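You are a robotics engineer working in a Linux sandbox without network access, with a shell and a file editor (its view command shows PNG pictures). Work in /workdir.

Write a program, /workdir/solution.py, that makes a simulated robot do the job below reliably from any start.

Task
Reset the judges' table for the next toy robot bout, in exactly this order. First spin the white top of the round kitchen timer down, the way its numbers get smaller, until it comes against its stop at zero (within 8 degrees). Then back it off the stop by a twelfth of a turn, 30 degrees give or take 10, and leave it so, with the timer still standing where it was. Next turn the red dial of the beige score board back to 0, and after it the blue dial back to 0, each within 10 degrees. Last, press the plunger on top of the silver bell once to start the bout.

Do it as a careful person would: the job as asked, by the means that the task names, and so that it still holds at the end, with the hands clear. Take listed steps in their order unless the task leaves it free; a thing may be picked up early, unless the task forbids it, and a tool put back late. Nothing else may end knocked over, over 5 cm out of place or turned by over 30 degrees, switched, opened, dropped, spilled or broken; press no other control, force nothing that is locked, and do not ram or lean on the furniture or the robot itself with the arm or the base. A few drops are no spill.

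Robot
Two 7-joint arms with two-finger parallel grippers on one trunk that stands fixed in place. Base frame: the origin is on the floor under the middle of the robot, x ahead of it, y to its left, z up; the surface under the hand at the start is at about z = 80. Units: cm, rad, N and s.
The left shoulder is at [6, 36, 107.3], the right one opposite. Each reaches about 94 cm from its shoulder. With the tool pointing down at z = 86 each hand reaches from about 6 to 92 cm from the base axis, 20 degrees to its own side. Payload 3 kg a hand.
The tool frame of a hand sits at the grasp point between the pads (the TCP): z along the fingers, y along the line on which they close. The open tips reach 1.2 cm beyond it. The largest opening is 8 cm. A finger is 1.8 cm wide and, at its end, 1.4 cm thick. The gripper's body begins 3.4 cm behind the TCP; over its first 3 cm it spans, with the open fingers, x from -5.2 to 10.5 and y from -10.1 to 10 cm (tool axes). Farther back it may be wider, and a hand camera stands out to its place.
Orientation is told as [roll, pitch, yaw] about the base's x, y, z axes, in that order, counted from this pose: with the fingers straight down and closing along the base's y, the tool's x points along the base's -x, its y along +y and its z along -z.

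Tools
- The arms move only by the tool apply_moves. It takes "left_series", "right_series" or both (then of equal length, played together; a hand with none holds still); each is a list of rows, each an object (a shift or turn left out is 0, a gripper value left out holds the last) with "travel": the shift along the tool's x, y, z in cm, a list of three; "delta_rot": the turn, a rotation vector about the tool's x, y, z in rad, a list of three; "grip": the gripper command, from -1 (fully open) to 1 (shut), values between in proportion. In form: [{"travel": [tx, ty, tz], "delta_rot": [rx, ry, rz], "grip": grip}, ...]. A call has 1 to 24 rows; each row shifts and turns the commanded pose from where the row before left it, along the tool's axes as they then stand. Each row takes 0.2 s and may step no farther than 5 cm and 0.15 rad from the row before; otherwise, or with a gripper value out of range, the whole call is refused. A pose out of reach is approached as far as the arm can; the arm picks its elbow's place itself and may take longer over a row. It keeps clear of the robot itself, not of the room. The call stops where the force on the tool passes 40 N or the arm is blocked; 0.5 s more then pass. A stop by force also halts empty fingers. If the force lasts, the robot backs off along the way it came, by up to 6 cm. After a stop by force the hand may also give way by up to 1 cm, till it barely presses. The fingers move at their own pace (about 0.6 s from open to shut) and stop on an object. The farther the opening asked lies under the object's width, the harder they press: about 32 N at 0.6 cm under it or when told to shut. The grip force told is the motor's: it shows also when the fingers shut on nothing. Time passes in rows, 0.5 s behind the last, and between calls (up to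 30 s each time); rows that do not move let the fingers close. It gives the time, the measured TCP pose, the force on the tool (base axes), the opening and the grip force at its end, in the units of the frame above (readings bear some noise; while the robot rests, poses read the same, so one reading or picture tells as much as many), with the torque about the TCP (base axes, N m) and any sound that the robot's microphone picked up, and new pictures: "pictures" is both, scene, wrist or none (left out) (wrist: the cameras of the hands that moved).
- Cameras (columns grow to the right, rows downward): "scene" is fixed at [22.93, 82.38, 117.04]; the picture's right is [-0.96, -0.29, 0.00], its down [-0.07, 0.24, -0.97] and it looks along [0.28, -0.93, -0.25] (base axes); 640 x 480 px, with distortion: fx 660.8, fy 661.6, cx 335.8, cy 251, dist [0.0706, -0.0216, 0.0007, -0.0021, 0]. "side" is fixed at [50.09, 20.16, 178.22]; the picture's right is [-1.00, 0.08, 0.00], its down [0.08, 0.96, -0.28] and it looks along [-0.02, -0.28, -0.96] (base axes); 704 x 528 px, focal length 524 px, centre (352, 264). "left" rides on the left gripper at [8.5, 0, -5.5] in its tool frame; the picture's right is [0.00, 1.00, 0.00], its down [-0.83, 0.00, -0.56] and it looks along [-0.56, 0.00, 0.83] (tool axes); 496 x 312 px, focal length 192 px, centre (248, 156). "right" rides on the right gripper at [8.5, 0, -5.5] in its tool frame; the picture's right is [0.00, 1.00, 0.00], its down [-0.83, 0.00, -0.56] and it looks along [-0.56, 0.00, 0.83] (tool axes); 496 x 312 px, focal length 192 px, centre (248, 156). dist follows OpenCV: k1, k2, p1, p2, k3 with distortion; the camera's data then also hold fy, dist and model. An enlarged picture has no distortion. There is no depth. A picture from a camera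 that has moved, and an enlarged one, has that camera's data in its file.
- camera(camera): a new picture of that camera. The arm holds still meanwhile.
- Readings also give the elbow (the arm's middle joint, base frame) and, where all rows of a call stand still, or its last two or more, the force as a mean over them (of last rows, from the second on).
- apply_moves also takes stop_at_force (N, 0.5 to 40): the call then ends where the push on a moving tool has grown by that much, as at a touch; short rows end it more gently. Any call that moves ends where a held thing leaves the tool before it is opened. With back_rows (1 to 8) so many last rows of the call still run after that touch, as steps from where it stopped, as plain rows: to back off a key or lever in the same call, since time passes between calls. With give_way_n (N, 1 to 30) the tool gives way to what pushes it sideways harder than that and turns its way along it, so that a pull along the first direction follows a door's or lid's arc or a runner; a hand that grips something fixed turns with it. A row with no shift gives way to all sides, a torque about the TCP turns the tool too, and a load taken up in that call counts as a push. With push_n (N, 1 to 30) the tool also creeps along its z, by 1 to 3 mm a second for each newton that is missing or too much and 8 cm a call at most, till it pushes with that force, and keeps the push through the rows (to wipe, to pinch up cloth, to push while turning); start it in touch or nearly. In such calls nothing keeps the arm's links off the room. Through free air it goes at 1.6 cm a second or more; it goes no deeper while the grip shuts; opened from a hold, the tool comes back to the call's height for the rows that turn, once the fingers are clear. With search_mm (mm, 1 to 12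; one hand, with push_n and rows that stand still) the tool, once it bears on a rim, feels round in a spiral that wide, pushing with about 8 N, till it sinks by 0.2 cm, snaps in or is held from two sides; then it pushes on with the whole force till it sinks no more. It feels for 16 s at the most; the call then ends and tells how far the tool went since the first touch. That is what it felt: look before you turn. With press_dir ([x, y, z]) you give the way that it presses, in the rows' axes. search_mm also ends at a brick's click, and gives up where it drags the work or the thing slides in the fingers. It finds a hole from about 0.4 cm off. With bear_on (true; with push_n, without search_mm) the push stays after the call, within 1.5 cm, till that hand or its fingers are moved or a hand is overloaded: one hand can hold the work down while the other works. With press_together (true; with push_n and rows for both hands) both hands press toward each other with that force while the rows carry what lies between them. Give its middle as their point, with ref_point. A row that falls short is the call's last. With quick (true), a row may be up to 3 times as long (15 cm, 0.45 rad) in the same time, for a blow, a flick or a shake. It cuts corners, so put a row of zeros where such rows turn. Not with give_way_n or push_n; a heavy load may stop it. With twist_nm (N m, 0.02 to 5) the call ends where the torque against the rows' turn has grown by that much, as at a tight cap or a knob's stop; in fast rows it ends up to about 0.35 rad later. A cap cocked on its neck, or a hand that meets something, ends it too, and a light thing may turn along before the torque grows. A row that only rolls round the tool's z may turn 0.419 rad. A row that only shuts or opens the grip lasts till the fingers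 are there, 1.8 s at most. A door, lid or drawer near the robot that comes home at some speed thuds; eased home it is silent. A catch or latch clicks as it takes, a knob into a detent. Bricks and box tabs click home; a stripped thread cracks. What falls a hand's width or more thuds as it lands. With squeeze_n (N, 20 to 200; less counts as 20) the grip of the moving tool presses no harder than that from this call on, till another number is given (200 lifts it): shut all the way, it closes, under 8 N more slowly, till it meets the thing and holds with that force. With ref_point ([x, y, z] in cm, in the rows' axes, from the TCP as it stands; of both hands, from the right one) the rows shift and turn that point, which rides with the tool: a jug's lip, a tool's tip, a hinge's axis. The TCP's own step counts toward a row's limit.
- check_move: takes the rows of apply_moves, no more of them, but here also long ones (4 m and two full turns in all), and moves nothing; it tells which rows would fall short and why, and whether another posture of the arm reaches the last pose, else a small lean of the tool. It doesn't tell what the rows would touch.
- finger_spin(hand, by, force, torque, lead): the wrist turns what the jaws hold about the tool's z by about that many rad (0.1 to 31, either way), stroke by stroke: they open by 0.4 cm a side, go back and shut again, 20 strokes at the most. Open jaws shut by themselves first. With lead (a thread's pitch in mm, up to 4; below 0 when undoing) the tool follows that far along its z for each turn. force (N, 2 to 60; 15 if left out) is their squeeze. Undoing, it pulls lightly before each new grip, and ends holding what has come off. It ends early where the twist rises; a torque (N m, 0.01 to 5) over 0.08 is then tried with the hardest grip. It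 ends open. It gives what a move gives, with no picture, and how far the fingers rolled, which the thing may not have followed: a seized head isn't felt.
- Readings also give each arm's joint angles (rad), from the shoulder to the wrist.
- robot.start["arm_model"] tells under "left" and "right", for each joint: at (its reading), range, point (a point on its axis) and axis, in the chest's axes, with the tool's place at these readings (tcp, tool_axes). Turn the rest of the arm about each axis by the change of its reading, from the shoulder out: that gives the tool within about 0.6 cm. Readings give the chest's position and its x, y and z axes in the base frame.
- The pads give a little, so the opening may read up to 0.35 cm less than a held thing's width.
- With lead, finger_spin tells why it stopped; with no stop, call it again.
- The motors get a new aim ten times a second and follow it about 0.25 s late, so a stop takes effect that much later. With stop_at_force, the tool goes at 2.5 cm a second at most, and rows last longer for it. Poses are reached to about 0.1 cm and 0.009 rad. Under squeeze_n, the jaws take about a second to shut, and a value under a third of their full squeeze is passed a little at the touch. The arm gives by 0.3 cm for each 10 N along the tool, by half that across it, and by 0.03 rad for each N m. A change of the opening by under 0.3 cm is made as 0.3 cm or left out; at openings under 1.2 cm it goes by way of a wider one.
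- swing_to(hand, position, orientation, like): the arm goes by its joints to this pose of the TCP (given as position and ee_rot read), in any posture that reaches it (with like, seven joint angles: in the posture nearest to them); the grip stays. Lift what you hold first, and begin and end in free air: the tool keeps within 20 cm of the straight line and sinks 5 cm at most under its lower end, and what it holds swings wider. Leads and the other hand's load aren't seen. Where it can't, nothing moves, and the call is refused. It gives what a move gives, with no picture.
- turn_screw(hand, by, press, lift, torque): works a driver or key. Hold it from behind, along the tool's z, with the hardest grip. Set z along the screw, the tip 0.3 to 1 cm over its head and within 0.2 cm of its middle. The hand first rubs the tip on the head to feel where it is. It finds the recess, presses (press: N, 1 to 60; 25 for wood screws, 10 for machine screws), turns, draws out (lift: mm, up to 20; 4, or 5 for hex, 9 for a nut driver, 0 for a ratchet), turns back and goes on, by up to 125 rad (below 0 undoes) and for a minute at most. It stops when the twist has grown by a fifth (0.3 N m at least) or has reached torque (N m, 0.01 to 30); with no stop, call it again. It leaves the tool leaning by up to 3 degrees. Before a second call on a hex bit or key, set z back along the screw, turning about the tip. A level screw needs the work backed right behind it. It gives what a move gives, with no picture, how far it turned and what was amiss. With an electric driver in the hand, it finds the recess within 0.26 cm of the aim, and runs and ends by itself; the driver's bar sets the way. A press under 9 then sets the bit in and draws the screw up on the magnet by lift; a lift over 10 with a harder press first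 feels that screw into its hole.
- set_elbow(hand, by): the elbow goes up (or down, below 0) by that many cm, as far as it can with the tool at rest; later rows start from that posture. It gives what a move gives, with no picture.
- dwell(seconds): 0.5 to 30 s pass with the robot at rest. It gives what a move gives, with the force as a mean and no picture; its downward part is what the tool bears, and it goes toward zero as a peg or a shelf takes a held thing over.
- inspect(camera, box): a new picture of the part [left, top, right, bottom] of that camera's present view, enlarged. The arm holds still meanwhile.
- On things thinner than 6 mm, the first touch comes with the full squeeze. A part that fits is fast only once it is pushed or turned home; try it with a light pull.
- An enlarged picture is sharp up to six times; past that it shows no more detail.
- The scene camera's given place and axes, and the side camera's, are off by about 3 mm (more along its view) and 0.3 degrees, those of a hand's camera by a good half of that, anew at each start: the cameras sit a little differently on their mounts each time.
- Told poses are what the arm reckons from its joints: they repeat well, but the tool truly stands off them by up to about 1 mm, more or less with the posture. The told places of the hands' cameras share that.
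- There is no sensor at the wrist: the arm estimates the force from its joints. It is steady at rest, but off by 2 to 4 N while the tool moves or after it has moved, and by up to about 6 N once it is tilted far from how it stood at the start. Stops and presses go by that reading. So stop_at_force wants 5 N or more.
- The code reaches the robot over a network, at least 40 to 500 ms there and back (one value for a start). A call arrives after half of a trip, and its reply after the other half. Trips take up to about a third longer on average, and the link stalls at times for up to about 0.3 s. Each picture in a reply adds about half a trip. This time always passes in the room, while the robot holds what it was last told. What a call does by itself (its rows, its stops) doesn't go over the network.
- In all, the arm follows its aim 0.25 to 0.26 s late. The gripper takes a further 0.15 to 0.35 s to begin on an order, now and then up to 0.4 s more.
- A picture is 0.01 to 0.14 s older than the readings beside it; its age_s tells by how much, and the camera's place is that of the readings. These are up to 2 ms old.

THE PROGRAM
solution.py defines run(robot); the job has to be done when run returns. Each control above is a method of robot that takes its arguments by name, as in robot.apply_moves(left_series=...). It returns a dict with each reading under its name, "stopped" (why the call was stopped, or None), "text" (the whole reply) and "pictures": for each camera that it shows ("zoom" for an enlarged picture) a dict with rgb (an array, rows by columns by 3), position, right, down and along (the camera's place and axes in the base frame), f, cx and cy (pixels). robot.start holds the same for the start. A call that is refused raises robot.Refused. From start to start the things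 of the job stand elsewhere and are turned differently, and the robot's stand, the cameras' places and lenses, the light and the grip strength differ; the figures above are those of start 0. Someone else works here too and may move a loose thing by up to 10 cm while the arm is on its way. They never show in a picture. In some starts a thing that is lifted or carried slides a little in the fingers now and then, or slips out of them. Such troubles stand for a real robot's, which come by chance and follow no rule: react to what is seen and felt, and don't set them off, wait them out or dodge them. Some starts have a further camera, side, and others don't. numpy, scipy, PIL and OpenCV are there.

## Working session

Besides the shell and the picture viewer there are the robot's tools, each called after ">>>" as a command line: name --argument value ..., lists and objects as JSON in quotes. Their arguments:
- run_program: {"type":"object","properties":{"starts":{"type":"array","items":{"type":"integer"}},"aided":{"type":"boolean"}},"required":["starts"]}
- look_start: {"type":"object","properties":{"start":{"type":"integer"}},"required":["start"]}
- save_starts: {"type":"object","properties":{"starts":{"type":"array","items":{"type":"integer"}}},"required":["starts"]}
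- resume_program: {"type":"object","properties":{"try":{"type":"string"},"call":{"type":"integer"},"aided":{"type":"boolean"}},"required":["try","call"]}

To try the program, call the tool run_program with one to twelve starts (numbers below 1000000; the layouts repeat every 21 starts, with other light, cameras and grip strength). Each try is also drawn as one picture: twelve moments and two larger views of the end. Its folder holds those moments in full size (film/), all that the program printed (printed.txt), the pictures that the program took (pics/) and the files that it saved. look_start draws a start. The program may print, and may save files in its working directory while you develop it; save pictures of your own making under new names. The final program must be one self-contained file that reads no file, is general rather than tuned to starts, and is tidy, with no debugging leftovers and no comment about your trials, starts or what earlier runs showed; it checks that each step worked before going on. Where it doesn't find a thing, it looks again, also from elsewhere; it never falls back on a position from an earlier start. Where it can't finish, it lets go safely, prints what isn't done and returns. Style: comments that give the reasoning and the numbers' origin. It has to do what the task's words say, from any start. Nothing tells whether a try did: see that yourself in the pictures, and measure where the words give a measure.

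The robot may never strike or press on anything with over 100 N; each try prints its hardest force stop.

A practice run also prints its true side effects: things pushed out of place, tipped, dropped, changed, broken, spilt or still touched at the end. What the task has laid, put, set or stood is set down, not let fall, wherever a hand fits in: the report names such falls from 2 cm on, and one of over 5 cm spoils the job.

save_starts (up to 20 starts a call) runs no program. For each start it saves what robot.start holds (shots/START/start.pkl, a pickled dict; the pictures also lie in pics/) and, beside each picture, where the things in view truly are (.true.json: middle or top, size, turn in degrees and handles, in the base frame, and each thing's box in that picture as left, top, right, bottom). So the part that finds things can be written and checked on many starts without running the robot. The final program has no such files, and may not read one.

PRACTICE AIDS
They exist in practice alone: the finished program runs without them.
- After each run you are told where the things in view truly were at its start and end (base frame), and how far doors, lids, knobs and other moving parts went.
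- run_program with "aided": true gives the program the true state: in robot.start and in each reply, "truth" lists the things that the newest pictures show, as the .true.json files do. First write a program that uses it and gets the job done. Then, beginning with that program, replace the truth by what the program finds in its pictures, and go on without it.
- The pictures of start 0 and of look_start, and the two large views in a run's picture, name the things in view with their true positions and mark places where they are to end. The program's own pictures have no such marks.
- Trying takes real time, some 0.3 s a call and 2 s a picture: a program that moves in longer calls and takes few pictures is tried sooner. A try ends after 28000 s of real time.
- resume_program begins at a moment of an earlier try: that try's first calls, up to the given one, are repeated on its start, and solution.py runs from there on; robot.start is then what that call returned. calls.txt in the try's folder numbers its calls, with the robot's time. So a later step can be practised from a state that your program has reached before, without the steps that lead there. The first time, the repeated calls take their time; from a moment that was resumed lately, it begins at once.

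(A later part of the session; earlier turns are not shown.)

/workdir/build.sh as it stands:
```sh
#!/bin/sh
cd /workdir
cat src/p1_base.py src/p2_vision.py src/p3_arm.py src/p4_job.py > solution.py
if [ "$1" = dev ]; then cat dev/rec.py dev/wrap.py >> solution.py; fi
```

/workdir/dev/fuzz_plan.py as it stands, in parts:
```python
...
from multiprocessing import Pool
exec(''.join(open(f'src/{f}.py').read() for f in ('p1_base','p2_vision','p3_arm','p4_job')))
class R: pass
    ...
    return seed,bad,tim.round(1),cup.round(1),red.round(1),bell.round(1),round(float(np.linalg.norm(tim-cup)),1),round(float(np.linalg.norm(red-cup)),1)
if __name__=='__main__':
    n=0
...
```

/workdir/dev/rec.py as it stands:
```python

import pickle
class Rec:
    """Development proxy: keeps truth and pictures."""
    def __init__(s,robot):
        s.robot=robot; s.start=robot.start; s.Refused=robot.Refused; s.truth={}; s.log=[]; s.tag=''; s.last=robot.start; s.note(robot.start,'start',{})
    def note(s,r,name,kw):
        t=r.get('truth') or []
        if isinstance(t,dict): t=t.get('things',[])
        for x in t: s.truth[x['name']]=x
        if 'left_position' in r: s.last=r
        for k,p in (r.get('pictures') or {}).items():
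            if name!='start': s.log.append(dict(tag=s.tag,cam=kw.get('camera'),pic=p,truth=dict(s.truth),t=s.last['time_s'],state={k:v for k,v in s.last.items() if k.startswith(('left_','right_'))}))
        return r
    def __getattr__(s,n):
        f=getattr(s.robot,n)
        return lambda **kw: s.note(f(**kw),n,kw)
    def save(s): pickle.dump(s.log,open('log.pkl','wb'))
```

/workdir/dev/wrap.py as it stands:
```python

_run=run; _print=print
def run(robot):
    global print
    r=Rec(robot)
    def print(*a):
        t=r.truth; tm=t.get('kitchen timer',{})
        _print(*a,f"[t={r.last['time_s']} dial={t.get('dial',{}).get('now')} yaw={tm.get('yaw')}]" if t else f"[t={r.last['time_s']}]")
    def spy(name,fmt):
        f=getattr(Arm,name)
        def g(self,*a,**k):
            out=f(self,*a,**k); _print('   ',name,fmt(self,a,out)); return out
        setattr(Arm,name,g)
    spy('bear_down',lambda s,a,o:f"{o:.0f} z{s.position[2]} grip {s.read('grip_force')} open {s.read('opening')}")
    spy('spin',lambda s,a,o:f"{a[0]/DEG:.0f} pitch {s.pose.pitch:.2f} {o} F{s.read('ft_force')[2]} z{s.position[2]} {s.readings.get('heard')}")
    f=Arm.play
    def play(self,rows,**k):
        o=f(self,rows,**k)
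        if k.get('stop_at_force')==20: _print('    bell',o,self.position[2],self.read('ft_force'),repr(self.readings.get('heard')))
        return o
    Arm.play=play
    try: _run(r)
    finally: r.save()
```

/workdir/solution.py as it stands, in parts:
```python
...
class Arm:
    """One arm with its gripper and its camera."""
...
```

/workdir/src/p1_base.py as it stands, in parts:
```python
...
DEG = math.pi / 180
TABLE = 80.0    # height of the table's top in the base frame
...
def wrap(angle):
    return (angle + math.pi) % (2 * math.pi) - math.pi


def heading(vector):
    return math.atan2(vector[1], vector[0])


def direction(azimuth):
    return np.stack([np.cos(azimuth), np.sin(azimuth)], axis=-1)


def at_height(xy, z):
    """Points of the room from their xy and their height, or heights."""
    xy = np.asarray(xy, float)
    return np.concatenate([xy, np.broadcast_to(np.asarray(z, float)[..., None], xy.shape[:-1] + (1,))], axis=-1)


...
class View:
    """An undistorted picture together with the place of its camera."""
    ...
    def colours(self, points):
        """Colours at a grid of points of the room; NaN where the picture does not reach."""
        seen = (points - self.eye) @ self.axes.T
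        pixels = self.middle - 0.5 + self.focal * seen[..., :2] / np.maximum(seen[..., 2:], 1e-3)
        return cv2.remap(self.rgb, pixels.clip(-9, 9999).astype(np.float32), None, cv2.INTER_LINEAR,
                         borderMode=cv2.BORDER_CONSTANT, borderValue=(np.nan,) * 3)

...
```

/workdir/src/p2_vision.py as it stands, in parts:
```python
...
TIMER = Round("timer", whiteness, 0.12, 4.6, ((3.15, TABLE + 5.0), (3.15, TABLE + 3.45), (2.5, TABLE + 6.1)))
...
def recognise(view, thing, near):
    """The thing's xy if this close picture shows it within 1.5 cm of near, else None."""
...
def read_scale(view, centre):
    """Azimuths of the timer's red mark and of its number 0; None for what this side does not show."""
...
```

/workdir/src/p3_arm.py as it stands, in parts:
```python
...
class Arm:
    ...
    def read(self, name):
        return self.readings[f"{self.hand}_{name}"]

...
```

View /workdir/dev/t.png

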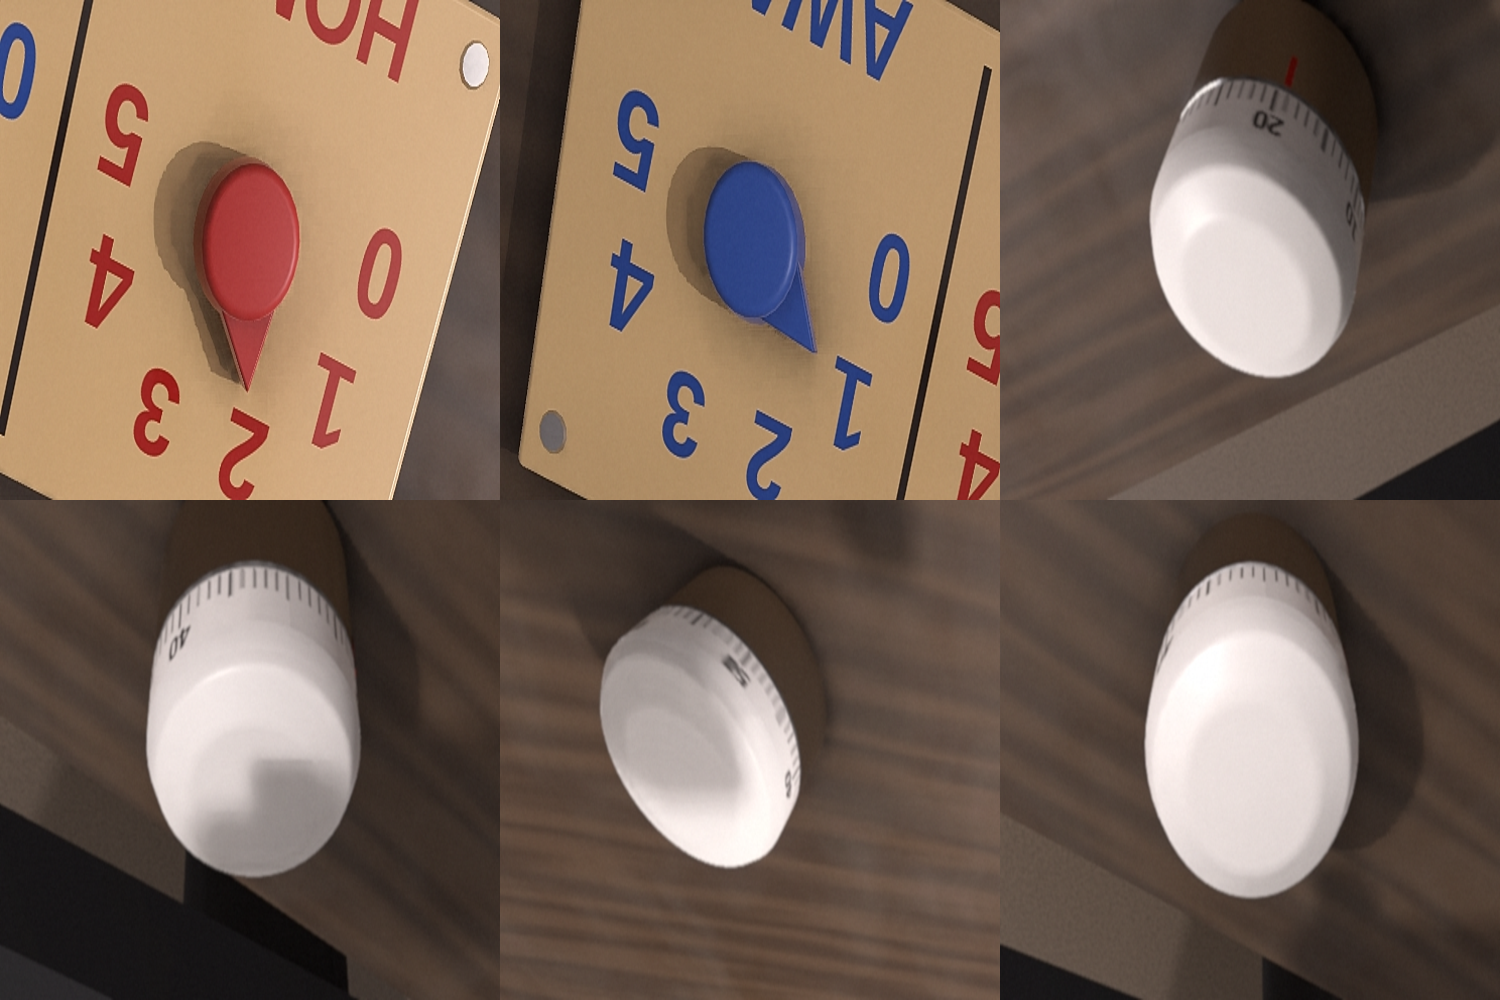

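```bash
cd /workdir && cat > dev/scale_dbg.py <<'E'
import json,sys
from PIL import Image
exec(''.join(open(f'/workdir/src/{f}.py').read() for f in ('p1_base','p2_vision')))
def load(f):
    d=json.load(open(f.replace('.png','.json'))); d['rgb']=np.array(Image.open(f).convert('RGB')); return View(d),d
def strip(view,centre,lo=2.4,hi=5.2):
    az=heading(view.eye[:2]-centre)+np.arange(-80,80,.25)*DEG
    h=TABLE+np.arange(hi,lo,-.0137); ring=centre+3.15*direction(az)
    return np.nan_to_num(view.colours(at_height(np.tile(ring,(len(h),1,1)),h[:,None])))
if __name__=='__main__':
    run=sys.argv[1]; near=np.array(eval(sys.argv[2])); out=[]
    for n in sys.argv[3:]:
        v,d=load(f'{run}/pics/{int(n):03d}_zoom.png'); c=recognise(v,TIMER,near)
        m,z=read_scale(v,c)[:2]; f=lambda a:None if a is None else round(wrap(a)/DEG,1)
        print(n,c.round(2),'side',f(heading(v.eye[:2]-c)),'mark',f(m),'zero',f(z),'age',d['age_s'],'eye',v.eye)
        out.append(strip(v,c))
    Image.fromarray(np.vstack(out).astype('uint8')).resize((1280,out[0].shape[0]*len(out)*2)).save('/workdir/dev/t.png')
E
python3 dev/scale_dbg.py runs/018_start847 "[42.7,26.5]" 32 34 37
```

```text
32 [42.54 26.51] side -58.6 mark -52.6 zero None age 0.029 eye [ 51.11  12.46 100.63]
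34 [42.63 26.45] side 30.8 mark None zero None age 0.031 eye [ 56.57  34.76 100.6 ]
37 [42.84 26.74] side 122.0 mark None zero 76.3 age 0.043 eye [ 34.29  40.44 100.68]
```

View /workdir/dev/t.png

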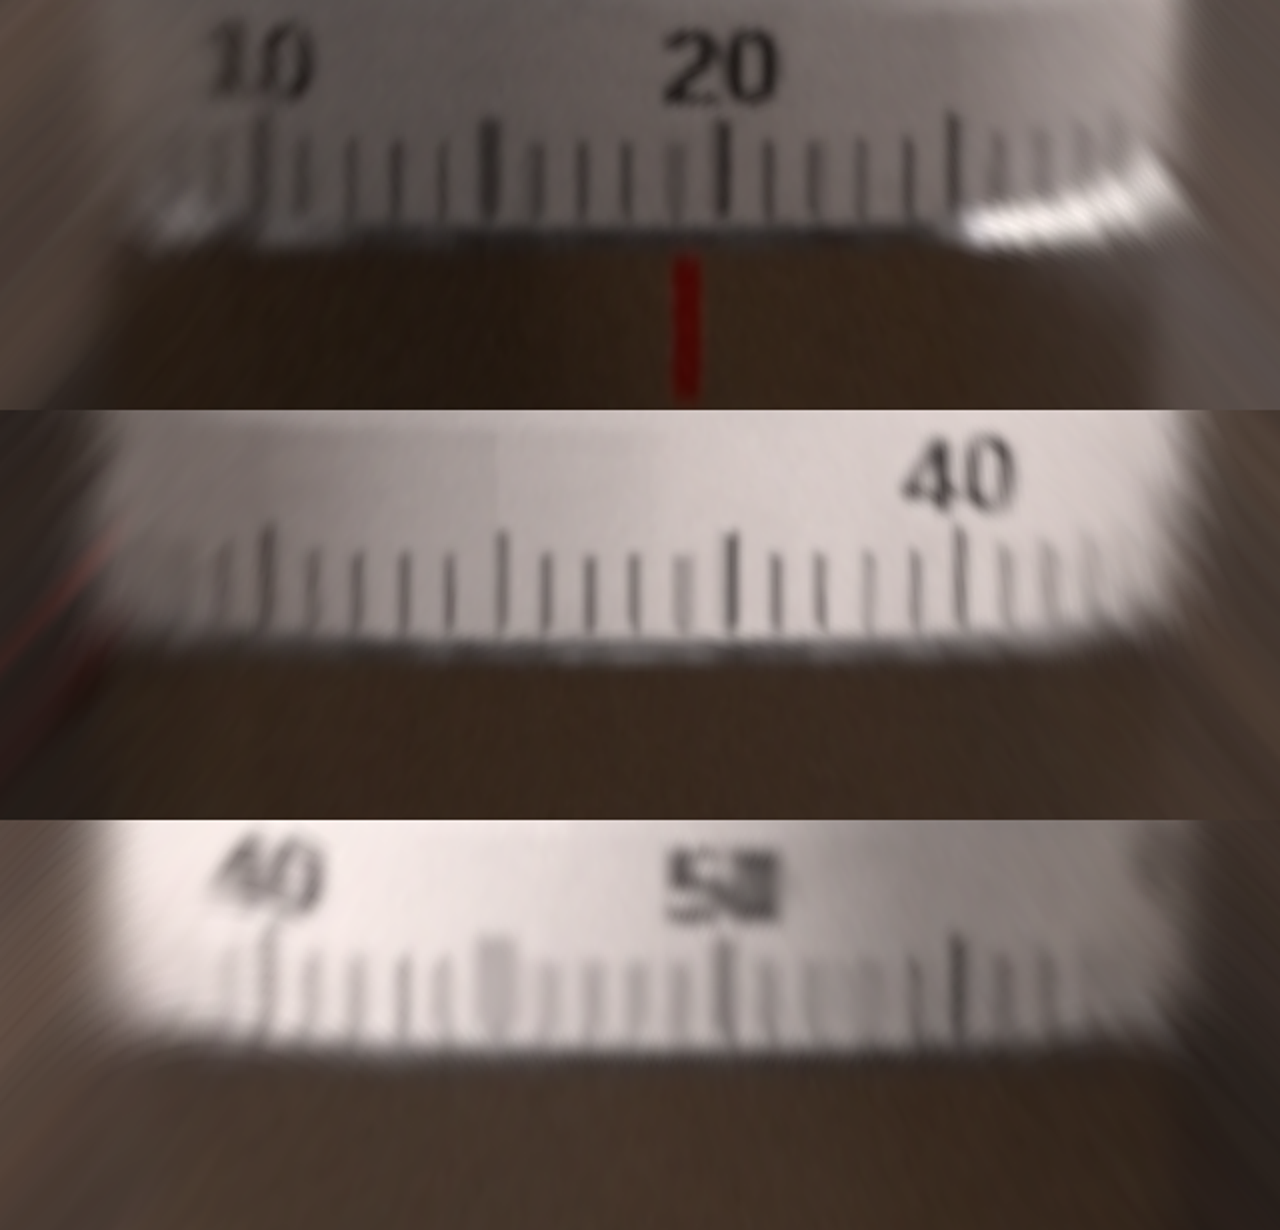

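```bash
cd /workdir && ls runs | tr '\n' ' '; for r in 001 002 003 004 005 006 007 008; do for d in runs/${r}_*; do echo "== $d"; head -c 1100 $d/printed.txt; break; done; done
```

```text
003_start1 004_start1 005_start8 006_start8 007_start4 008_start10 008_start7 009_start10 009_start12 009_start17 009_start2 009_start5 009_start6 010_start5 011_start10 011_start5 011_start6 012_start5 013_start26 013_start32 013_start41 014_start0 014_start11 014_start13 014_start16 014_start17 014_start18 014_start3 014_start5 014_start6 014_start9 015_start13 015_start20 015_start5 016_start10 016_start11 016_start15 016_start17 016_start18 016_start4 016_start6 016_start9 017_start0 017_start1 017_start2 017_start3 017_start4 018_start105 018_start1059 018_start1165 018_start211 018_start317 018_start423 018_start529 018_start635 018_start741 018_start847 018_start953 == runs/001_*
== runs/002_*
== runs/003_start1
<class 'list'> ['stopped', 'text', 'time_s', 'left_position', 'left_ee_rot', 'left_ft_force', 'left_moment', 'left_opening', 'left_grip_force', 'left_joint angles', 'left_elbow', 'right_position', 'right_ee_rot', 'right_ft_force', 'right_moment', 'right_opening', 'right_grip_force', 'right_joint angles', 'right_elbow', 'chest position', 'chest axes', 'truth', 'pictures', 'arm_model']
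start t None dial 119.3 timer [49.5, 8.9, 81.7] 19.0 0 red 80.0 blue 40.0
time_s: 30.9
left_position: [57.81, 14.38, 114.61]
left_ee_rot: [0.0, 0.0, 0.0]
left_ft_force: [0.0, -0.1, -0.2]
left_mean force: [0.03, -0.09, -0.04]
left_moment: [-0.01, 0.03, 0.01]
left_opening: 8.01
left_grip_force: 0.1
left_joint angles: [0.314, 0.0, 0.08, 1.873, 0.0, 1.269, 0.396]
left_elbow: [13.6, 32.8, 138.9]
right_position: [49.18, -29.62, 114.67]
right_ee_rot: [-0.002, -0.002, 0.002]
right_ft_force: [0.2, -0.1, -0.2]
right_mean force: [0.13, -0.07, -0.03]
right_moment: [0.0, 0.02, -0.01]
right_opening: 8.01
right_grip_force: 0.0
right_joint angles: [0.052, -0.386, 0.084, 2.278, 0.031, 1.248, 0.117]
right_elbow: [1.69, -3== runs/004_start1
start t None dial 119.3 timer [49.5, 8.9, 81.7] 19.0 0 red 80.0 blue 40.0
above t None dial 118.9 timer [49.5, 8.9, 81.7] 19.0 0 red 80.0 blue 40.0
down t 5.7 [49.59, 8.85, 85.04] [0.002, 0.002, -1.402] F [0.3, -0.2, -0.2] M [0.07, -0.07, 0.01] open 8.01 0.1 q [0.4, 0.286, 0.15, 2.353, -0.093, 0.506, -0.778]
shut t 7.9 [49.53, 8.89, 85.04] [0.002, 0.002, -1.402] F [0.6, 0.0, -0.4] M [-0.02, -0.06, 0.0] open 6.15 17.4 q [0.4, 0.284, 0.15, 2.354, -0.091, 0.506, -0.778]
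time_s: 7.9
left_position: [49.53, 8.89, 85.04]
left_ee_rot: [0.002, 0.002, -1.402]
left_ft_force: [0.6, 0.0, -0.4]
left_mean force: [0.28, 0.1, -0.36]
left_moment: [-0.02, -0.06, 0.0]
left_opening: 6.15
left_grip_force: 17.4
left_joint angles: [0.4, 0.284, 0.15, 2.354, -0.091, 0.506, -0.778]
left_elbow: [20.89, 28.38, 135.3]
right_position: [49.18, -29.62, 114.67]
right_ee_rot: [-0.002, -0.002, 0.002]
right_ft_force: [0.4, -0.2, -0.6]
right_mean force: [0.4, -0.26, -0.64]
right_moment: [-0.02, 0.05, 0.1]
right_opening: 8.01
right_grip_force: 0.1
right_joint angles: [0.052, -0.386, 0.084, 2.278, 0.031, 1.248, 0.117]
righ== runs/005_start8
start t None dial 119.3 timer [40.5, 34.4, 81.7] 130.0 0 red 80.0 blue 40.0
zoom scene [355, 336, 495, 476] {'position': array([125.62,  -1.49, 115.79]), 'right': array([0.0343, 0.9994, 0.    ]), 'down': array([ 0.2679, -0.0092, -0.9634]), 'along': array([-0.9628,  0.033 , -0.268 ]), 'f': 2287.8, 'cx': 11.7, 'cy': -293.0, 'age_s': 0.118, 'rgb': (480, 640, 3)}
zoom scene [534, 266, 614, 346] {'position': array([125.62,  -1.49, 115.79]), 'right': array([0.0343, 0.9994, 0.    ]), 'down': array([ 0.2679, -0.0092, -0.9634]), 'along': array([-0.9628,  0.033 , -0.268 ]), 'f': 3985.0, 'cx': -1108.0, 'cy': -89.2, 'age_s': 0.105, 'rgb': (480, 640, 3)}
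zoom scene [255, 289, 345, 379] {'position': array([125.62,  -1.49, 115.79]), 'right': array([0.0343, 0.9994, 0.    ]), 'down': array([ 0.2679, -0.0092, -0.9634]), 'along': array([-0.9628,  0.033 , -0.268 ]), 'f': 3532.7, 'cx': 511.0, 'cy': -202.8, 'age_s': 0.113, 'rgb': (480, 640, 3)}
zoom scene [246, 399, 326, 479] {'position': array([125.62,  -1.49, 115.79]), 'right': array([0.0343, 0.9994, 0.    ]), 'down': array([ 0.2679, -0.0092, -0.9634]),== runs/006_start8
start t None dial 119.3 timer [40.5, 34.4, 81.7] 130.0 0 red 80.0 blue 40.0
zoom scene [355, 336, 495, 476] {'position': array([125.62,  -1.49, 115.79]), 'right': array([0.0343, 0.9994, 0.    ]), 'down': array([ 0.2679, -0.0092, -0.9634]), 'along': array([-0.9628,  0.033 , -0.268 ]), 'f': 2287.8, 'cx': 11.7, 'cy': -293.0, 'age_s': 0.108, 'rgb': (480, 640, 3)}
zoom scene [534, 266, 614, 346] {'position': array([125.62,  -1.49, 115.79]), 'right': array([0.0343, 0.9994, 0.    ]), 'down': array([ 0.2679, -0.0092, -0.9634]), 'along': array([-0.9628,  0.033 , -0.268 ]), 'f': 3985.0, 'cx': -1108.0, 'cy': -89.2, 'age_s': 0.105, 'rgb': (480, 640, 3)}
zoom scene [255, 289, 345, 379] {'position': array([125.62,  -1.49, 115.79]), 'right': array([0.0343, 0.9994, 0.    ]), 'down': array([ 0.2679, -0.0092, -0.9634]), 'along': array([-0.9628,  0.033 , -0.268 ]), 'f': 3532.7, 'cx': 511.0, 'cy': -202.8, 'age_s': 0.103, 'rgb': (480, 640, 3)}
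zoom scene [246, 399, 326, 479] {'position': array([125.62,  -1.49, 115.79]), 'right': array([0.0343, 0.9994, 0.    ]), 'down': array([ 0.2679, -0.0092, -0.9634]),== runs/007_start4
start t None dial 119.3 timer [45.7, 9.9, 81.7] 51.0 0 red 80.0 blue 40.0
above t None dial 118.9 timer [45.7, 9.9, 81.7] 51.0 0 red 80.0 blue 40.0
shut t 7.8 [45.7, 9.96, 85.03] [0.0, -0.002, -1.401] F [-1.4, -1.0, 0.2] M [0.15, -0.16, 0.1] open 6.12 32.3 q [0.372, 0.206, 0.197, 2.485, -0.089, 0.456, -0.757]
push t 10.1 [45.76, 9.84, 84.96] [0.007, -0.007, -1.4] F [0.3, -1.3, 12.2] M [0.12, -0.06, 0.08] open 6.12 32.2 q [0.374, 0.209, 0.195, 2.487, -0.094, 0.442, -0.75]
 t None dial 118.6 timer [45.7, 9.9, 81.7] 50.0 0 red 80.0 blue 40.0
turn t 15.0 [45.88, 9.69, 84.85] [-0.003, -0.007, 0.278] F [0.5, -0.9, 19.5] M [-0.43, -0.05, 0.08] open 6.1 32.0 q [0.642, 0.213, -0.056, 2.48, 0.019, 0.442, 0.848]
 t None dial 30.0 timer [45.9, 9.7, 81.7] 57.0 0 red 80.0 blue 40.0
["left joints allow a turn about the tool's z of: [5.236, -1.92]", 'stopped', 'text', "left joints allow a turn about the tool's z of", 'truth', 'pictures']
STOPPED stopped in row 9 (left hand): the torque grew by the amount asked; the commanded pose is now the measured one
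turn t 19.3 [45.85, 9.68, 84.7] [-0.003, 0.002== runs/008_start10
deg -60 per 0.08 press 0.45 sq 40: dial 118.6->91.6 d=-27.0 hand -60.1 base 33.0 at [33.3, 2.3, 81.7] F [-2.7, 1.0, 13.6] M [0.1, 0.11, -0.01] z 85.01 heard None None dt 5.8
deg 60 per 0.08 press 0.45 sq 40: dial 91.2->119.1 d=27.9 hand 60.0 base -32.0 at [33.2, 2.3, 81.7] F [-2.1, 0.7, 9.9] M [-0.14, -0.11, -0.09] z 85.06 heard None None dt 5.8
deg -60 per 0.2 press 0.45 sq 40: dial 118.7->87.0 d=-31.7 hand -60.0 base 28.0 at [33.2, 2.3, 81.7] F [-0.2, -0.2, 6.3] M [-0.03, 0.01, -0.2] z 84.99 heard None None dt 4.3
deg 60 per 0.2 press 0.45 sq 40: dial 86.7->118.5 d=31.8 hand 60.2 base -28.0 at [33.1, 2.3, 81.7] F [3.1, -1.6, 8.6] M [0.11, 0.38, -0.13] z 85.05 heard None None dt 4.4
deg -60 per 0.4 press 0.45 sq 40: dial 118.1->78.9 d=-39.2 hand -59.9 base 21.0 at [33.2, 2.3, 81.7] F [1.3, 0.5, 8.6] M [0.18, 0.11, -0.07] z 84.98 heard None None dt 3.7
deg 60 per 0.4 press 0.45 sq 40: dial 78.6->111.7 d=33.1 hand 59.7 base -27.0 at [33.2, 2.3, 81.7] F [1.8, 0.0, 6.0] M [0.02, 0.26, -0.02] z 85.0 heard None None dt 3.7
deg -60 per 0.2 press 0.25 sq 40: dial 111.3->87.8 d=-23.5 hand -6head: cannot open 'runs/001_*/printed.txt' for reading: No such file or directory
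head: cannot open 'runs/002_*/printed.txt' for reading: No such file or directory
```

```bash
cd /workdir && for s in 529 953 105; do echo == $s; awk '{printf "%s:%s(%.1f) ", $1, substr($4,1,1), $2-p; p=$2}' runs/018_start$s/calls.txt; echo; done
```

```text
== 529
1:a(2.6) 2:a(2.7) 3:i(0.2) 4:i(0.4) 5:i(0.4) 6:i(0.3) 7:i(0.3) 8:i(0.3) 9:i(0.3) 10:a(3.6) 11:a(1.9) 12:i(0.2) 13:i(0.4) 14:a(2.0) 15:a(5.5) 16:a(1.3) 17:i(0.2) 18:i(0.3) 19:a(5.6) 20:i(0.2) 21:i(0.3) 22:a(3.2) 23:a(5.5) 24:a(1.9) 25:i(0.3) 26:a(2.6) 27:i(0.2) 28:a(3.4) 29:i(0.2) 30:a(3.4) 31:i(0.2) 32:a(2.4) 33:i(0.2) 34:a(6.3) 35:i(0.2) 36:a(4.0) 37:a(2.2) 38:a(1.5) 39:a(1.5) 40:a(1.6) 41:a(3.9) 42:a(1.5) 43:a(4.7) 44:i(0.2) 45:a(5.6) 46:a(0.9) 47:i(0.2) 48:a(2.1) 49:i(0.2) 50:a(4.1) 51:a(2.1) 52:a(1.6) 53:a(1.5) 54:a(1.5) 55:a(1.7) 56:a(1.7) 57:a(5.5) 58:i(0.3) 59:a(5.6) 60:i(0.2) 61:a(2.1) 62:i(0.2) 63:a(4.1) 64:a(1.7) 65:a(1.5) 66:a(1.6) 67:a(1.5) 68:a(0.9) 69:a(1.7) 70:a(5.5) 71:a(1.1) 72:i(0.2) 73:a(5.6) 74:a(1.3) 75:a(4.4) 76:i(0.2) 77:a(2.0) 78:i(0.2) 79:a(3.7) 80:i(0.2) 81:a(4.5) 82:i(0.2) 83:a(2.0) 84:i(0.3) 85:a(5.1) 86:a(2.1) 87:a(3.5) 88:a(1.7) 89:a(3.7) 90:i(0.2) 91:a(2.0) 92:i(0.2) 93:a(2.3) 94:i(0.2) 95:a(2.4) 96:i(0.2) 97:a(5.2) 98:a(2.1) 99:a(2.3) 100:a(1.7) 101:a(3.7) 102:i(0.2) 103:a(2.2) 104:i(0.3) 105:a(1.9) 106:i(0.2) 107:a(2.9) 108:a(1.7) 109:a(1.3) 110:a(3.2) 
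== 953
1:a(2.1) 2:a(2.2) 3:i(0.5) 4:i(0.7) 5:i(0.7) 6:i(0.6) 7:i(0.7) 8:i(0.6) 9:i(0.6) 10:i(0.6) 11:i(0.7) 12:a(3.3) 13:a(2.1) 14:i(0.4) 15:i(0.6) 16:a(2.3) 17:i(0.4) 18:i(0.7) 19:a(3.3) 20:a(5.7) 21:a(1.5) 22:i(0.4) 23:i(0.6) 24:a(4.4) 25:i(0.4) 26:i(0.6) 27:a(3.7) 28:a(5.8) 29:a(1.3) 30:i(0.5) 31:a(3.0) 32:i(0.4) 33:a(5.1) 34:i(0.5) 35:a(2.6) 36:i(0.4) 37:a(4.4) 38:a(2.5) 39:a(1.8) 40:a(1.7) 41:a(1.7) 42:a(4.1) 43:a(1.9) 44:a(5.7) 45:a(2.9) 46:i(0.4) 47:a(1.8) 48:i(0.4) 49:a(4.4) 50:a(2.3) 51:a(1.7) 52:a(1.7) 53:a(1.9) 54:a(1.9) 55:a(2.5) 56:i(0.5) 57:a(5.4) 58:a(3.4) 59:i(0.4) 60:a(3.8) 61:i(0.5) 62:a(5.1) 63:i(0.4) 64:a(1.7) 65:i(0.4) 66:a(5.5) 67:a(2.7) 68:a(3.7) 69:a(1.9) 70:a(3.9) 71:i(0.4) 72:a(2.6) 73:i(0.4) 74:a(3.5) 75:i(0.5) 76:a(4.2) 77:i(0.4) 78:a(2.5) 79:i(0.4) 80:a(5.5) 81:a(3.0) 82:a(2.1) 83:a(1.7) 84:a(3.9) 85:i(0.4) 86:a(4.3) 87:i(0.4) 88:a(3.7) 89:i(0.4) 90:a(2.7) 91:i(0.4) 92:a(3.1) 93:a(2.0) 94:a(1.5) 95:a(3.7) 
== 105
1:a(2.2) 2:a(2.0) 3:i(0.3) 4:i(0.4) 5:i(0.4) 6:i(0.4) 7:i(0.4) 8:i(0.3) 9:i(0.4) 10:i(0.3) 11:i(0.4) 12:a(3.0) 13:a(2.2) 14:i(0.2) 15:i(0.3) 16:i(0.4) 17:i(0.4) 18:a(2.2) 19:a(5.6) 20:a(1.3) 21:i(0.2) 22:i(0.4) 23:a(5.7) 24:i(0.2) 25:i(0.4) 26:a(3.2) 27:a(5.6) 28:a(1.4) 29:i(0.2) 30:a(2.6) 31:i(0.3) 32:a(3.5) 33:i(0.2) 34:a(2.4) 35:i(0.3) 36:a(2.9) 37:i(0.3) 38:a(4.1) 39:a(1.7) 40:a(1.6) 41:a(1.5) 42:a(1.5) 43:a(4.0) 44:a(1.5) 45:a(4.2) 46:i(0.2) 47:a(3.4) 48:i(0.2) 49:a(2.9) 50:i(0.4) 51:a(4.0) 52:a(1.8) 53:a(1.6) 54:a(1.5) 55:a(1.5) 56:a(1.8) 57:a(1.8) 58:a(1.7) 59:i(0.3) 60:a(2.7) 61:a(3.0) 62:i(0.3) 63:a(2.1) 64:i(0.2) 65:a(1.9) 66:i(0.2) 67:a(5.2) 68:a(1.8) 69:a(3.5) 70:a(1.6) 71:a(3.5) 72:i(0.3) 73:a(2.1) 74:i(0.2) 75:a(2.2) 76:i(0.3) 77:a(2.5) 78:i(0.2) 79:a(5.2) 80:a(2.0) 81:a(1.9) 82:a(1.8) 83:a(3.7) 84:i(0.3) 85:a(2.2) 86:i(0.4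) 87:a(1.8) 88:i(0.3) 89:a(2.9) 90:a(1.6) 91:a(1.3) 92:a(3.1) 
```

```bash
cd /workdir && cp solution.py dev/solution_v1.py && python3 - <<'E'
s=open('dev/wrap.py').read()
s=s.replace("        return o\n    Arm.play","        if o: _print('    STOP',self.hand,o,'at',self.position,self.read('ft_force'),self.read('moment'),self.read('joint angles'),len(rows),k)\n        if 'force' in self.readings['text'].split('time_s')[0]: _print('    TEXT',self.readings['text'][:300])\n        return o\n    Arm.play")
s=s.replace("F{s.read('ft_force')[2]} z","F{s.read('ft_force')} M{s.read('moment')[2]} z")
open('dev/wrap.py','w').write(s)
E
cat dev/wrap.py | sed -n 14,24p; ./build.sh dev; grep -h -E "^(turn|STOPPED|push| t None)" runs/007_start4/printed.txt | cut -c1-150 | head -30; grep -h "deg" runs/011_start*/printed.txt runs/012_start5/printed.txt | cut -c1-170 | head -24
```

```text
    spy('bear_down',lambda s,a,o:f"{o:.0f} z{s.position[2]} grip {s.read('grip_force')} open {s.read('opening')}")
    spy('spin',lambda s,a,o:f"{a[0]/DEG:.0f} pitch {s.pose.pitch:.2f} {o} F{s.read('ft_force')} M{s.read('moment')[2]} z{s.position[2]} {s.readings.get('heard')}")
    f=Arm.play
    def play(self,rows,**k):
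        o=f(self,rows,**k)
        if k.get('stop_at_force')==20: _print('    bell',o,self.position[2],self.read('ft_force'),repr(self.readings.get('heard')))
        if o: _print('    STOP',self.hand,o,'at',self.position,self.read('ft_force'),self.read('moment'),self.read('joint angles'),len(rows),k)
        if 'force' in self.readings['text'].split('time_s')[0]: _print('    TEXT',self.readings['text'][:300])
        return o
    Arm.play=play
    try: _run(r)
push t 10.1 [45.76, 9.84, 84.96] [0.007, -0.007, -1.4] F [0.3, -1.3, 12.2] M [0.12, -0.06, 0.08] open 6.12 32.2 q [0.374, 0.209, 0.195, 2.487, -0.094,
 t None dial 118.6 timer [45.7, 9.9, 81.7] 50.0 0 red 80.0 blue 40.0
turn t 15.0 [45.88, 9.69, 84.85] [-0.003, -0.007, 0.278] F [0.5, -0.9, 19.5] M [-0.43, -0.05, 0.08] open 6.1 32.0 q [0.642, 0.213, -0.056, 2.48, 0.019
 t None dial 30.0 timer [45.9, 9.7, 81.7] 57.0 0 red 80.0 blue 40.0
STOPPED stopped in row 9 (left hand): the torque grew by the amount asked; the commanded pose is now the measured one
turn t 19.3 [45.85, 9.68, 84.7] [-0.003, 0.002, 0.609] F [-1.0, 1.8, 0.7] M [-0.13, -0.07, -0.01] open 6.1 32.0 q [0.689, 0.216, -0.099, 2.478, 0.056,
 t None dial 14.9 timer [45.8, 9.7, 81.7] 60.0 0 red 80.0 blue 40.0
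 t None dial 41.2 timer [46.1, 9.5, 81.7] 50.0 0 red 80.0 blue 40.0
 t None dial 41.2 timer [46.1, 9.6, 81.7] 50.0 0 red 80.0 blue 40.0
 t None dial 41.0 timer [46.1, 9.6, 81.7] 50.0 0 red 80.0 blue 40.0
 t None dial 40.6 timer [46.1, 9.6, 81.7] 50.0 0 red 80.0 blue 40.0
 t None dial 38.5 timer [46.1, 9.6, 81.7] 50.0 0 red 80.0 blue 40.0
turn t 52.8 [63.0, -6.84, 82.8] [0.002, 0.002, 0.791] F [1.8, -0.5, 1.5] M [-0.06, -0.01, 0.16] open 2.26 19.4 q [-0.25, 0.831, 0.803, 1.81, -0.782, 0
 t None dial 38.3 timer [46.1, 9.6, 81.7] 50.0 0 red 60.3 blue 40.0
turn t 54.6 [63.0, -6.84, 82.81] [0.0, 0.004, 1.14] F [2.2, 0.8, 0.9] M [0.03, 0.19, 0.16] open 2.26 19.4 q [-0.291, 0.869, 0.86, 1.803, -0.845, 0.888
 t None dial 38.2 timer [46.1, 9.6, 81.7] 50.0 0 red 40.4 blue 40.0
turn t 56.4 [63.01, -6.84, 82.81] [0.0, 0.003, 1.49] F [2.5, 0.2, 0.0] M [0.0, 0.15, 0.17] open 2.26 19.3 q [-0.318, 0.895, 0.897, 1.798, -0.885, 0.91
 t None dial 38.0 timer [46.1, 9.6, 81.7] 50.0 0 red 20.2 blue 40.0
turn t 58.1 [63.01, -6.85, 82.81] [0.0, -0.002, 1.834] F [1.8, 0.2, 0.9] M [-0.02, 0.12, 0.07] open 2.26 19.0 q [-0.358, 0.935, 0.949, 1.794, -0.941, 
 t None dial 37.8 timer [46.1, 9.6, 81.7] 50.0 0 red 0.5 blue 40.0
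STOPPED stopped in row 2 (right hand): the torque grew by the amount asked; the commanded pose is now the measured one
 t None dial 37.7 timer [46.1, 9.6, 81.7] 50.0 0 red 2.1 blue 40.0
 t None dial 37.5 timer [46.1, 9.6, 81.7] 50.0 0 red 2.0 blue 40.0
 t None dial 36.8 timer [46.1, 9.6, 81.7] 50.0 0 red 2.0 blue 40.0
turn t 70.3 [63.76, -15.9, 82.77] [0.0, 0.0, 1.489] F [0.2, 0.7, 0.3] M [-0.16, -0.03, 0.22] open 2.28 19.3 q [-0.51, 0.833, 0.906, 1.92, -0.883, 0.85
 t None dial 36.6 timer [46.1, 9.6, 81.7] 50.0 0 red 2.0 blue 19.9
turn t 72.1 [63.76, -15.9, 82.77] [0.0, 0.001, 1.836] F [1.6, 0.1, 2.7] M [-0.02, 0.17, 0.21] open 2.28 19.2 q [-0.548, 0.873, 0.956, 1.913, -0.942, 0
 t None dial 36.4 timer [46.1, 9.6, 81.7] 50.0 0 red 2.0 blue 0.0
STOPPED stopped in row 2 (right hand): the torque grew by the amount asked; the commanded pose is now the measured one
 t None dial 36.3 timer [46.1, 9.6, 81.7] 50.0 0 red 2.0 blue 1.7
```

>>> run_program --starts '[529,953]' --aided true

```text
start 529: the program ran to its end; ended at 187 s after 97 calls; force stops 0; side effects: none; picture: runs/019_start529/film.png
truly, at the start (base frame, cm): dial middle [45.7, 9.9, 84.8], turned to 119.3 degrees (shut 0.0, open 355.0); red score dial middle [63.2, -6.7, 81.7], turned to 80.0 degrees (shut 0.0, open 200.0); blue score dial middle [63.9, -15.7, 81.7], turned to 40.0 degrees (shut 0.0, open 200.0); bell plunger middle [44.0, -5.4, 86.1], slid to -0.0 (shut 0.0, open 0.6); trophy cup middle [59.2, 17.2, 85.3], turned -95.0 degrees; blue armour brick middle [58.0, 38.3, 84.2], turned 15.0 degrees; grey scoop of the white robot middle [63.6, 39.8, 82.4], turned to -0.0 degrees (shut 0.0, open 70.0); kitchen timer middle [45.7, 9.9, 81.7], turned 51.0 degrees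; white flipper toy robot middle [62.0, 39.4, 81.9], turned 15.0 degrees; white flipper toy robot rear wheels middle [58.4, 38.4, 81.1], turned to -0.0 degrees (shut 0.0, open 360.0); white flipper toy robot front wheels middle [62.7, 39.6, 81.1], turned to -0.0 degrees (shut 0.0, open 360.0); rubber stamp middle [90.4, 10.4, 83.8], turned -77.0 degrees; marker pen middle [85.1, 1.5, 80.9], turned -3.0 degrees; bout bell middle [44.0, -5.4, 82.6], turned -85.0 degrees; sponge middle [75.6, 43.3, 81.6]; index card middle [78.0, -9.7, 80.0], turned -82.0 degrees
truly, at the end (base frame, cm): dial middle [46.0, 9.6, 84.8], turned to 25.3 degrees (shut 0.0, open 355.0); red score dial middle [63.0, -6.6, 81.7], turned to 0.1 degrees (shut 0.0, open 200.0); blue score dial middle [63.7, -15.7, 81.7], turned to 0.0 degrees (shut 0.0, open 200.0); bell plunger middle [44.0, -5.5, 86.1], slid to -0.0 (shut 0.0, open 0.6); blue armour brick middle [58.0, 38.3, 84.2], turned 15.0 degrees; white flipper toy robot rear wheels middle [58.4, 38.4, 81.1], turned to -0.0 degrees (shut 0.0, open 360.0); white flipper toy robot middle [62.0, 39.4, 81.9], turned 15.0 degrees; grey scoop of the white robot middle [63.6, 39.8, 82.4], turned to -0.0 degrees (shut 0.0, open 70.0); white flipper toy robot front wheels middle [62.7, 39.6, 81.1], turned to -0.0 degrees (shut 0.0, open 360.0); sponge middle [75.6, 43.3, 81.6]; trophy cup middle [59.2, 17.2, 85.3], turned -95.0 degrees
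truly, parts that move: dial turns from 0 (shut) to 355 (open) degrees: 119.3 at the start, -0 to 119.3 on the way, 25.3 at the end; red score dial turns from 0 (shut) to 200 (open) degrees: 80 at the start, 0.1 to 80 on the way, 0.1 at the end; blue score dial turns from 0 (shut) to 200 (open) degrees: 40 at the start, 0 to 40 on the way, 0 at the end; bell plunger slides from 0 (shut) to 6 (open) mm: -0 at the start, -0 to 6 on the way, -0 at the end; grey scoop of the white robot turns from 0 (shut) to 70 (open) degrees: -0 at the start, -0 to -0 on the way, -0 at the end; white flipper toy robot rear wheels turns from 0 (shut) to 360 (open) degrees: -0 at the start, -0 to -0 on the way, -0 at the end; white flipper toy robot front wheels turns from 0 (shut) to 360 (open) degrees: -0 at the start, -0 to -0 on the way, -0 at the end
The timer shows 115.6 degrees. [t=50.1 dial=114.2 yaw=51.0]
    bear_down 24 z85.38 grip 26.2 open 6.09
    spin 122 pitch 0.15 None F[-1.5, -0.8, 19.2] M0.09 z85.31 None
The timer shows 0.8 degrees. [t=80.0 dial=0.0 yaw=59.0]
    bear_down 23 z85.33 grip 26.0 open 6.1
    spin -37 pitch -0.01 None F[-1.6, 2.6, 22.5] M0.34 z85.3 None
The timer shows 32.7 degrees. [t=110.4 dial=33.0 yaw=57.0]
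The red dial is 79.4 degrees from 0. [t=131.9 dial=30.8 yaw=57.0]
    spin 79 pitch 0.01 None F[0.3, 1.9, 1.7] M0.08 z82.71 click, click
The red dial is -0.2 degrees from 0. [t=150.5 dial=28.9 yaw=57.0]
The blue dial is 40.3 degrees from 0. [t=155.3 dial=28.5 yaw=57.0]
    spin 40 pitch -0.00 None F[0.3, -1.6, 1.4] M0.06 z82.77 click
The blue dial is -0.1 degrees from 0. [t=173.6 dial=26.6 yaw=57.0]
    bell None 86.98 [-1.6, -2.8, 6.9] 'click'
The bell is rung. [t=184.0 dial=25.6 yaw=57.0]
The table is reset; by now the timer is at about 25 degrees. [t=187.1 dial=25.3 yaw=57.0]

start 953: the program ran to its end; ended at 198 s after 95 calls; force stops 0; side effects: none; picture: runs/019_start953/film.png
truly, at the start (base frame, cm): dial middle [40.5, 34.4, 84.8], turned to 119.3 degrees (shut 0.0, open 355.0); red score dial middle [69.0, -4.2, 81.7], turned to 80.0 degrees (shut 0.0, open 200.0); blue score dial middle [69.8, -13.2, 81.7], turned to 40.0 degrees (shut 0.0, open 200.0); bell plunger middle [49.8, -3.2, 86.1], slid to -0.0 (shut 0.0, open 0.6); blue armour brick middle [63.1, 40.8, 84.2], turned 16.0 degrees; white flipper toy robot rear wheels middle [63.5, 40.9, 81.1], turned to -0.0 degrees (shut 0.0, open 360.0); kitchen timer middle [40.5, 34.4, 81.7], turned 130.0 degrees; white flipper toy robot middle [67.0, 41.9, 81.9], turned 16.0 degrees; grey scoop of the white robot middle [68.7, 42.3, 82.4], turned to -0.0 degrees (shut 0.0, open 70.0); bout bell middle [49.8, -3.2, 82.6], turned -84.0 degrees; trophy cup middle [70.3, 8.8, 85.3], turned -94.0 degrees; index card middle [83.8, -6.9, 80.0], turned -81.0 degrees; sponge middle [80.6, 46.0, 81.6]
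truly, at the end (base frame, cm): dial middle [40.6, 34.5, 84.8], turned to 27.0 degrees (shut 0.0, open 355.0); red score dial middle [68.8, -4.1, 81.7], turned to 0.2 degrees (shut 0.0, open 200.0); blue score dial middle [69.7, -13.2, 81.7], turned to 0.0 degrees (shut 0.0, open 200.0); bell plunger middle [49.8, -3.3, 86.1], slid to -0.0 (shut 0.0, open 0.6); blue armour brick middle [63.1, 40.8, 84.2], turned 16.0 degrees; kitchen timer middle [40.6, 34.5, 81.7], turned 136.0 degrees; white flipper toy robot rear wheels middle [63.5, 40.9, 81.1], turned to -0.0 degrees (shut 0.0, open 360.0); white flipper toy robot middle [67.0, 41.9, 81.9], turned 16.0 degrees; grey scoop of the white robot middle [68.7, 42.3, 82.4], turned to -0.0 degrees (shut 0.0, open 70.0); sponge middle [80.6, 46.0, 81.6]
truly, parts that move: dial turns from 0 (shut) to 355 (open) degrees: 119.3 at the start, -0 to 119.3 on the way, 27 at the end; red score dial turns from 0 (shut) to 200 (open) degrees: 80 at the start, 0.2 to 80 on the way, 0.2 at the end; blue score dial turns from 0 (shut) to 200 (open) degrees: 40 at the start, -0 to 40 on the way, 0 at the end; bell plunger slides from 0 (shut) to 6 (open) mm: -0 at the start, -0 to 6 on the way, -0 at the end; white flipper toy robot rear wheels turns from 0 (shut) to 360 (open) degrees: -0 at the start, -0 to -0 on the way, -0 at the end; grey scoop of the white robot turns from 0 (shut) to 70 (open) degrees: -0 at the start, -0 to -0 on the way, -0 at the end; white flipper toy robot front wheels turns from 0 (shut) to 360 (open) degrees: -0 at the start, -0 to -0 on the way, -0 at the end
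The timer shows 113.7 degrees. [t=56.5 dial=113.6 yaw=130.0]
    bear_down 25 z85.43 grip 24.0 open 6.11
    spin 120 pitch 0.15 None F[-1.5, -1.7, 20.5] M-0.03 z85.26 None
The timer shows 0.6 degrees. [t=87.2 dial=0.0 yaw=136.0]
    bear_down 25 z85.4 grip 22.6 open 6.14
    spin -37 pitch -0.15 None F[-4.5, -0.3, 22.9] M0.22 z85.34 None
The timer shows 36.0 degrees. [t=106.3 dial=36.1 yaw=136.0]
The red dial is 79.4 degrees from 0. [t=125.2 dial=34.2 yaw=136.0]
    spin 79 pitch 0.00 None F[-3.1, -2.5, 1.6] M0.01 z82.77 click, click
The red dial is 0.1 degrees from 0. [t=145.1 dial=32.2 yaw=136.0]
The blue dial is 40.1 degrees from 0. [t=156.8 dial=31.1 yaw=136.0]
    spin 40 pitch 0.00 None F[-1.6, -0.2, 1.7] M0.02 z82.71 click
The blue dial is 0.0 degrees from 0. [t=176.3 dial=29.1 yaw=136.0]
    bell None 87.03 [-1.6, -1.9, 7.1] 'click'
The bell is rung. [t=194.3 dial=27.3 yaw=136.0]
The table is reset; by now the timer is at about 27 degrees. [t=197.8 dial=27.0 yaw=136.0]
```

```bash
cd /workdir && cat > solution.py <<'E'
def run(robot):
    s=robot.start
    print(s['stopped'], s.get('heard'))
    print('\n'.join(l for l in s['text'].split('\n') if not l.startswith(('left_','chest')))[:900])
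E
```

```text
(no output)
```

>>> resume_program --try "runs/018_start529" --call 108 --aided true

```text
start 529: the program ran to its end; ended at 210 s after 0 calls; force stops 1, the hardest at 40 N; side effects: bell button is still touched; picture: runs/020_start529/film.png
truly, at the start (base frame, cm): dial middle [45.7, 9.9, 84.8], turned to 119.3 degrees (shut 0.0, open 355.0); red score dial middle [63.2, -6.7, 81.7], turned to 80.0 degrees (shut 0.0, open 200.0); blue score dial middle [63.9, -15.7, 81.7], turned to 40.0 degrees (shut 0.0, open 200.0); bell plunger middle [44.0, -5.4, 86.1], slid to -0.0 (shut 0.0, open 0.6); trophy cup middle [59.2, 17.2, 85.3], turned -95.0 degrees; blue armour brick middle [58.0, 38.3, 84.2], turned 15.0 degrees; grey scoop of the white robot middle [63.6, 39.8, 82.4], turned to -0.0 degrees (shut 0.0, open 70.0); kitchen timer middle [45.7, 9.9, 81.7], turned 51.0 degrees; white flipper toy robot middle [62.0, 39.4, 81.9], turned 15.0 degrees; white flipper toy robot rear wheels middle [58.4, 38.4, 81.1], turned to -0.0 degrees (shut 0.0, open 360.0); white flipper toy robot front wheels middle [62.7, 39.6, 81.1], turned to -0.0 degrees (shut 0.0, open 360.0); rubber stamp middle [90.4, 10.4, 83.8], turned -77.0 degrees; marker pen middle [85.1, 1.5, 80.9], turned -3.0 degrees; bout bell middle [44.0, -5.4, 82.6], turned -85.0 degrees; sponge middle [75.6, 43.3, 81.6]; index card middle [78.0, -9.7, 80.0], turned -82.0 degrees
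truly, at the end (base frame, cm): dial middle [46.1, 9.7, 84.8], turned to 26.4 degrees (shut 0.0, open 355.0); red score dial middle [63.0, -6.6, 81.7], turned to 0.2 degrees (shut 0.0, open 200.0); blue score dial middle [63.7, -15.7, 81.7], turned to -0.0 degrees (shut 0.0, open 200.0); bell plunger middle [44.0, -5.4, 85.5], slid to 0.53 (shut 0.0, open 0.6); bout bell middle [44.0, -5.4, 82.6], turned -85.0 degrees; kitchen timer middle [46.1, 9.7, 81.7], turned 53.0 degrees; trophy cup middle [59.2, 17.2, 85.3], turned -95.0 degrees; blue armour brick middle [58.0, 38.3, 84.2], turned 15.0 degrees; white flipper toy robot rear wheels middle [58.4, 38.4, 81.1], turned to -0.0 degrees (shut 0.0, open 360.0); white flipper toy robot middle [62.0, 39.4, 81.9], turned 15.0 degrees; grey scoop of the white robot middle [63.6, 39.8, 82.4], turned to -0.0 degrees (shut 0.0, open 70.0); white flipper toy robot front wheels middle [62.7, 39.6, 81.1], turned to -0.0 degrees (shut 0.0, open 360.0); index card middle [78.0, -9.7, 80.0], turned -82.0 degrees; sponge middle [75.6, 43.3, 81.6]; marker pen middle [85.1, 1.5, 80.9], turned -3.0 degrees
truly, parts that move: dial turns from 0 (shut) to 355 (open) degrees: 119.3 at the start, -0 to 119.3 on the way, 26.4 at the end; red score dial turns from 0 (shut) to 200 (open) degrees: 80 at the start, 0.2 to 80 on the way, 0.2 at the end; blue score dial turns from 0 (shut) to 200 (open) degrees: 40 at the start, -0 to 40 on the way, -0 at the end; bell plunger slides from 0 (shut) to 6 (open) mm: -0 at the start, -0 to 5.3 on the way, 5.3 at the end; grey scoop of the white robot turns from 0 (shut) to 70 (open) degrees: -0 at the start, -0 to -0 on the way, -0 at the end; white flipper toy robot rear wheels turns from 0 (shut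) to 360 (open) degrees: -0 at the start, -0 to -0 on the way, -0 at the end; white flipper toy robot front wheels turns from 0 (shut) to 360 (open) degrees: -0 at the start, -0 to -0 on the way, -0 at the end
stopped in row 4 (right hand): the force on the tool passed its limit at 40 N (the readings are from after the stop); the commanded pose is now the measured one click
time_s: 209.6
right_position: [44.0, -5.45, 87.05]
right_ee_rot: [0.002, -0.002, 0.693]
right_ft_force: [0.1, -0.5, 3.4]
right_moment: [0.3, 0.01, 0.08]
right_opening: 0.95
right_grip_force: 1.4
right_joint angles: [0.567, 0.178, 0.106, 2.445, -0.035, 0.518, 0.009]
right_elbow: [17.01, -27.89, 137.0]
right joints allow a turn about the tool's z of: [2.094, -4.363]
heard: click
stops so far: 1, the hardest at 40 N
stopped in row 4 (right hand): the force on the tool passed its limit at 40 N (the readings are from after the stop); the commanded pose is now the measured one
```

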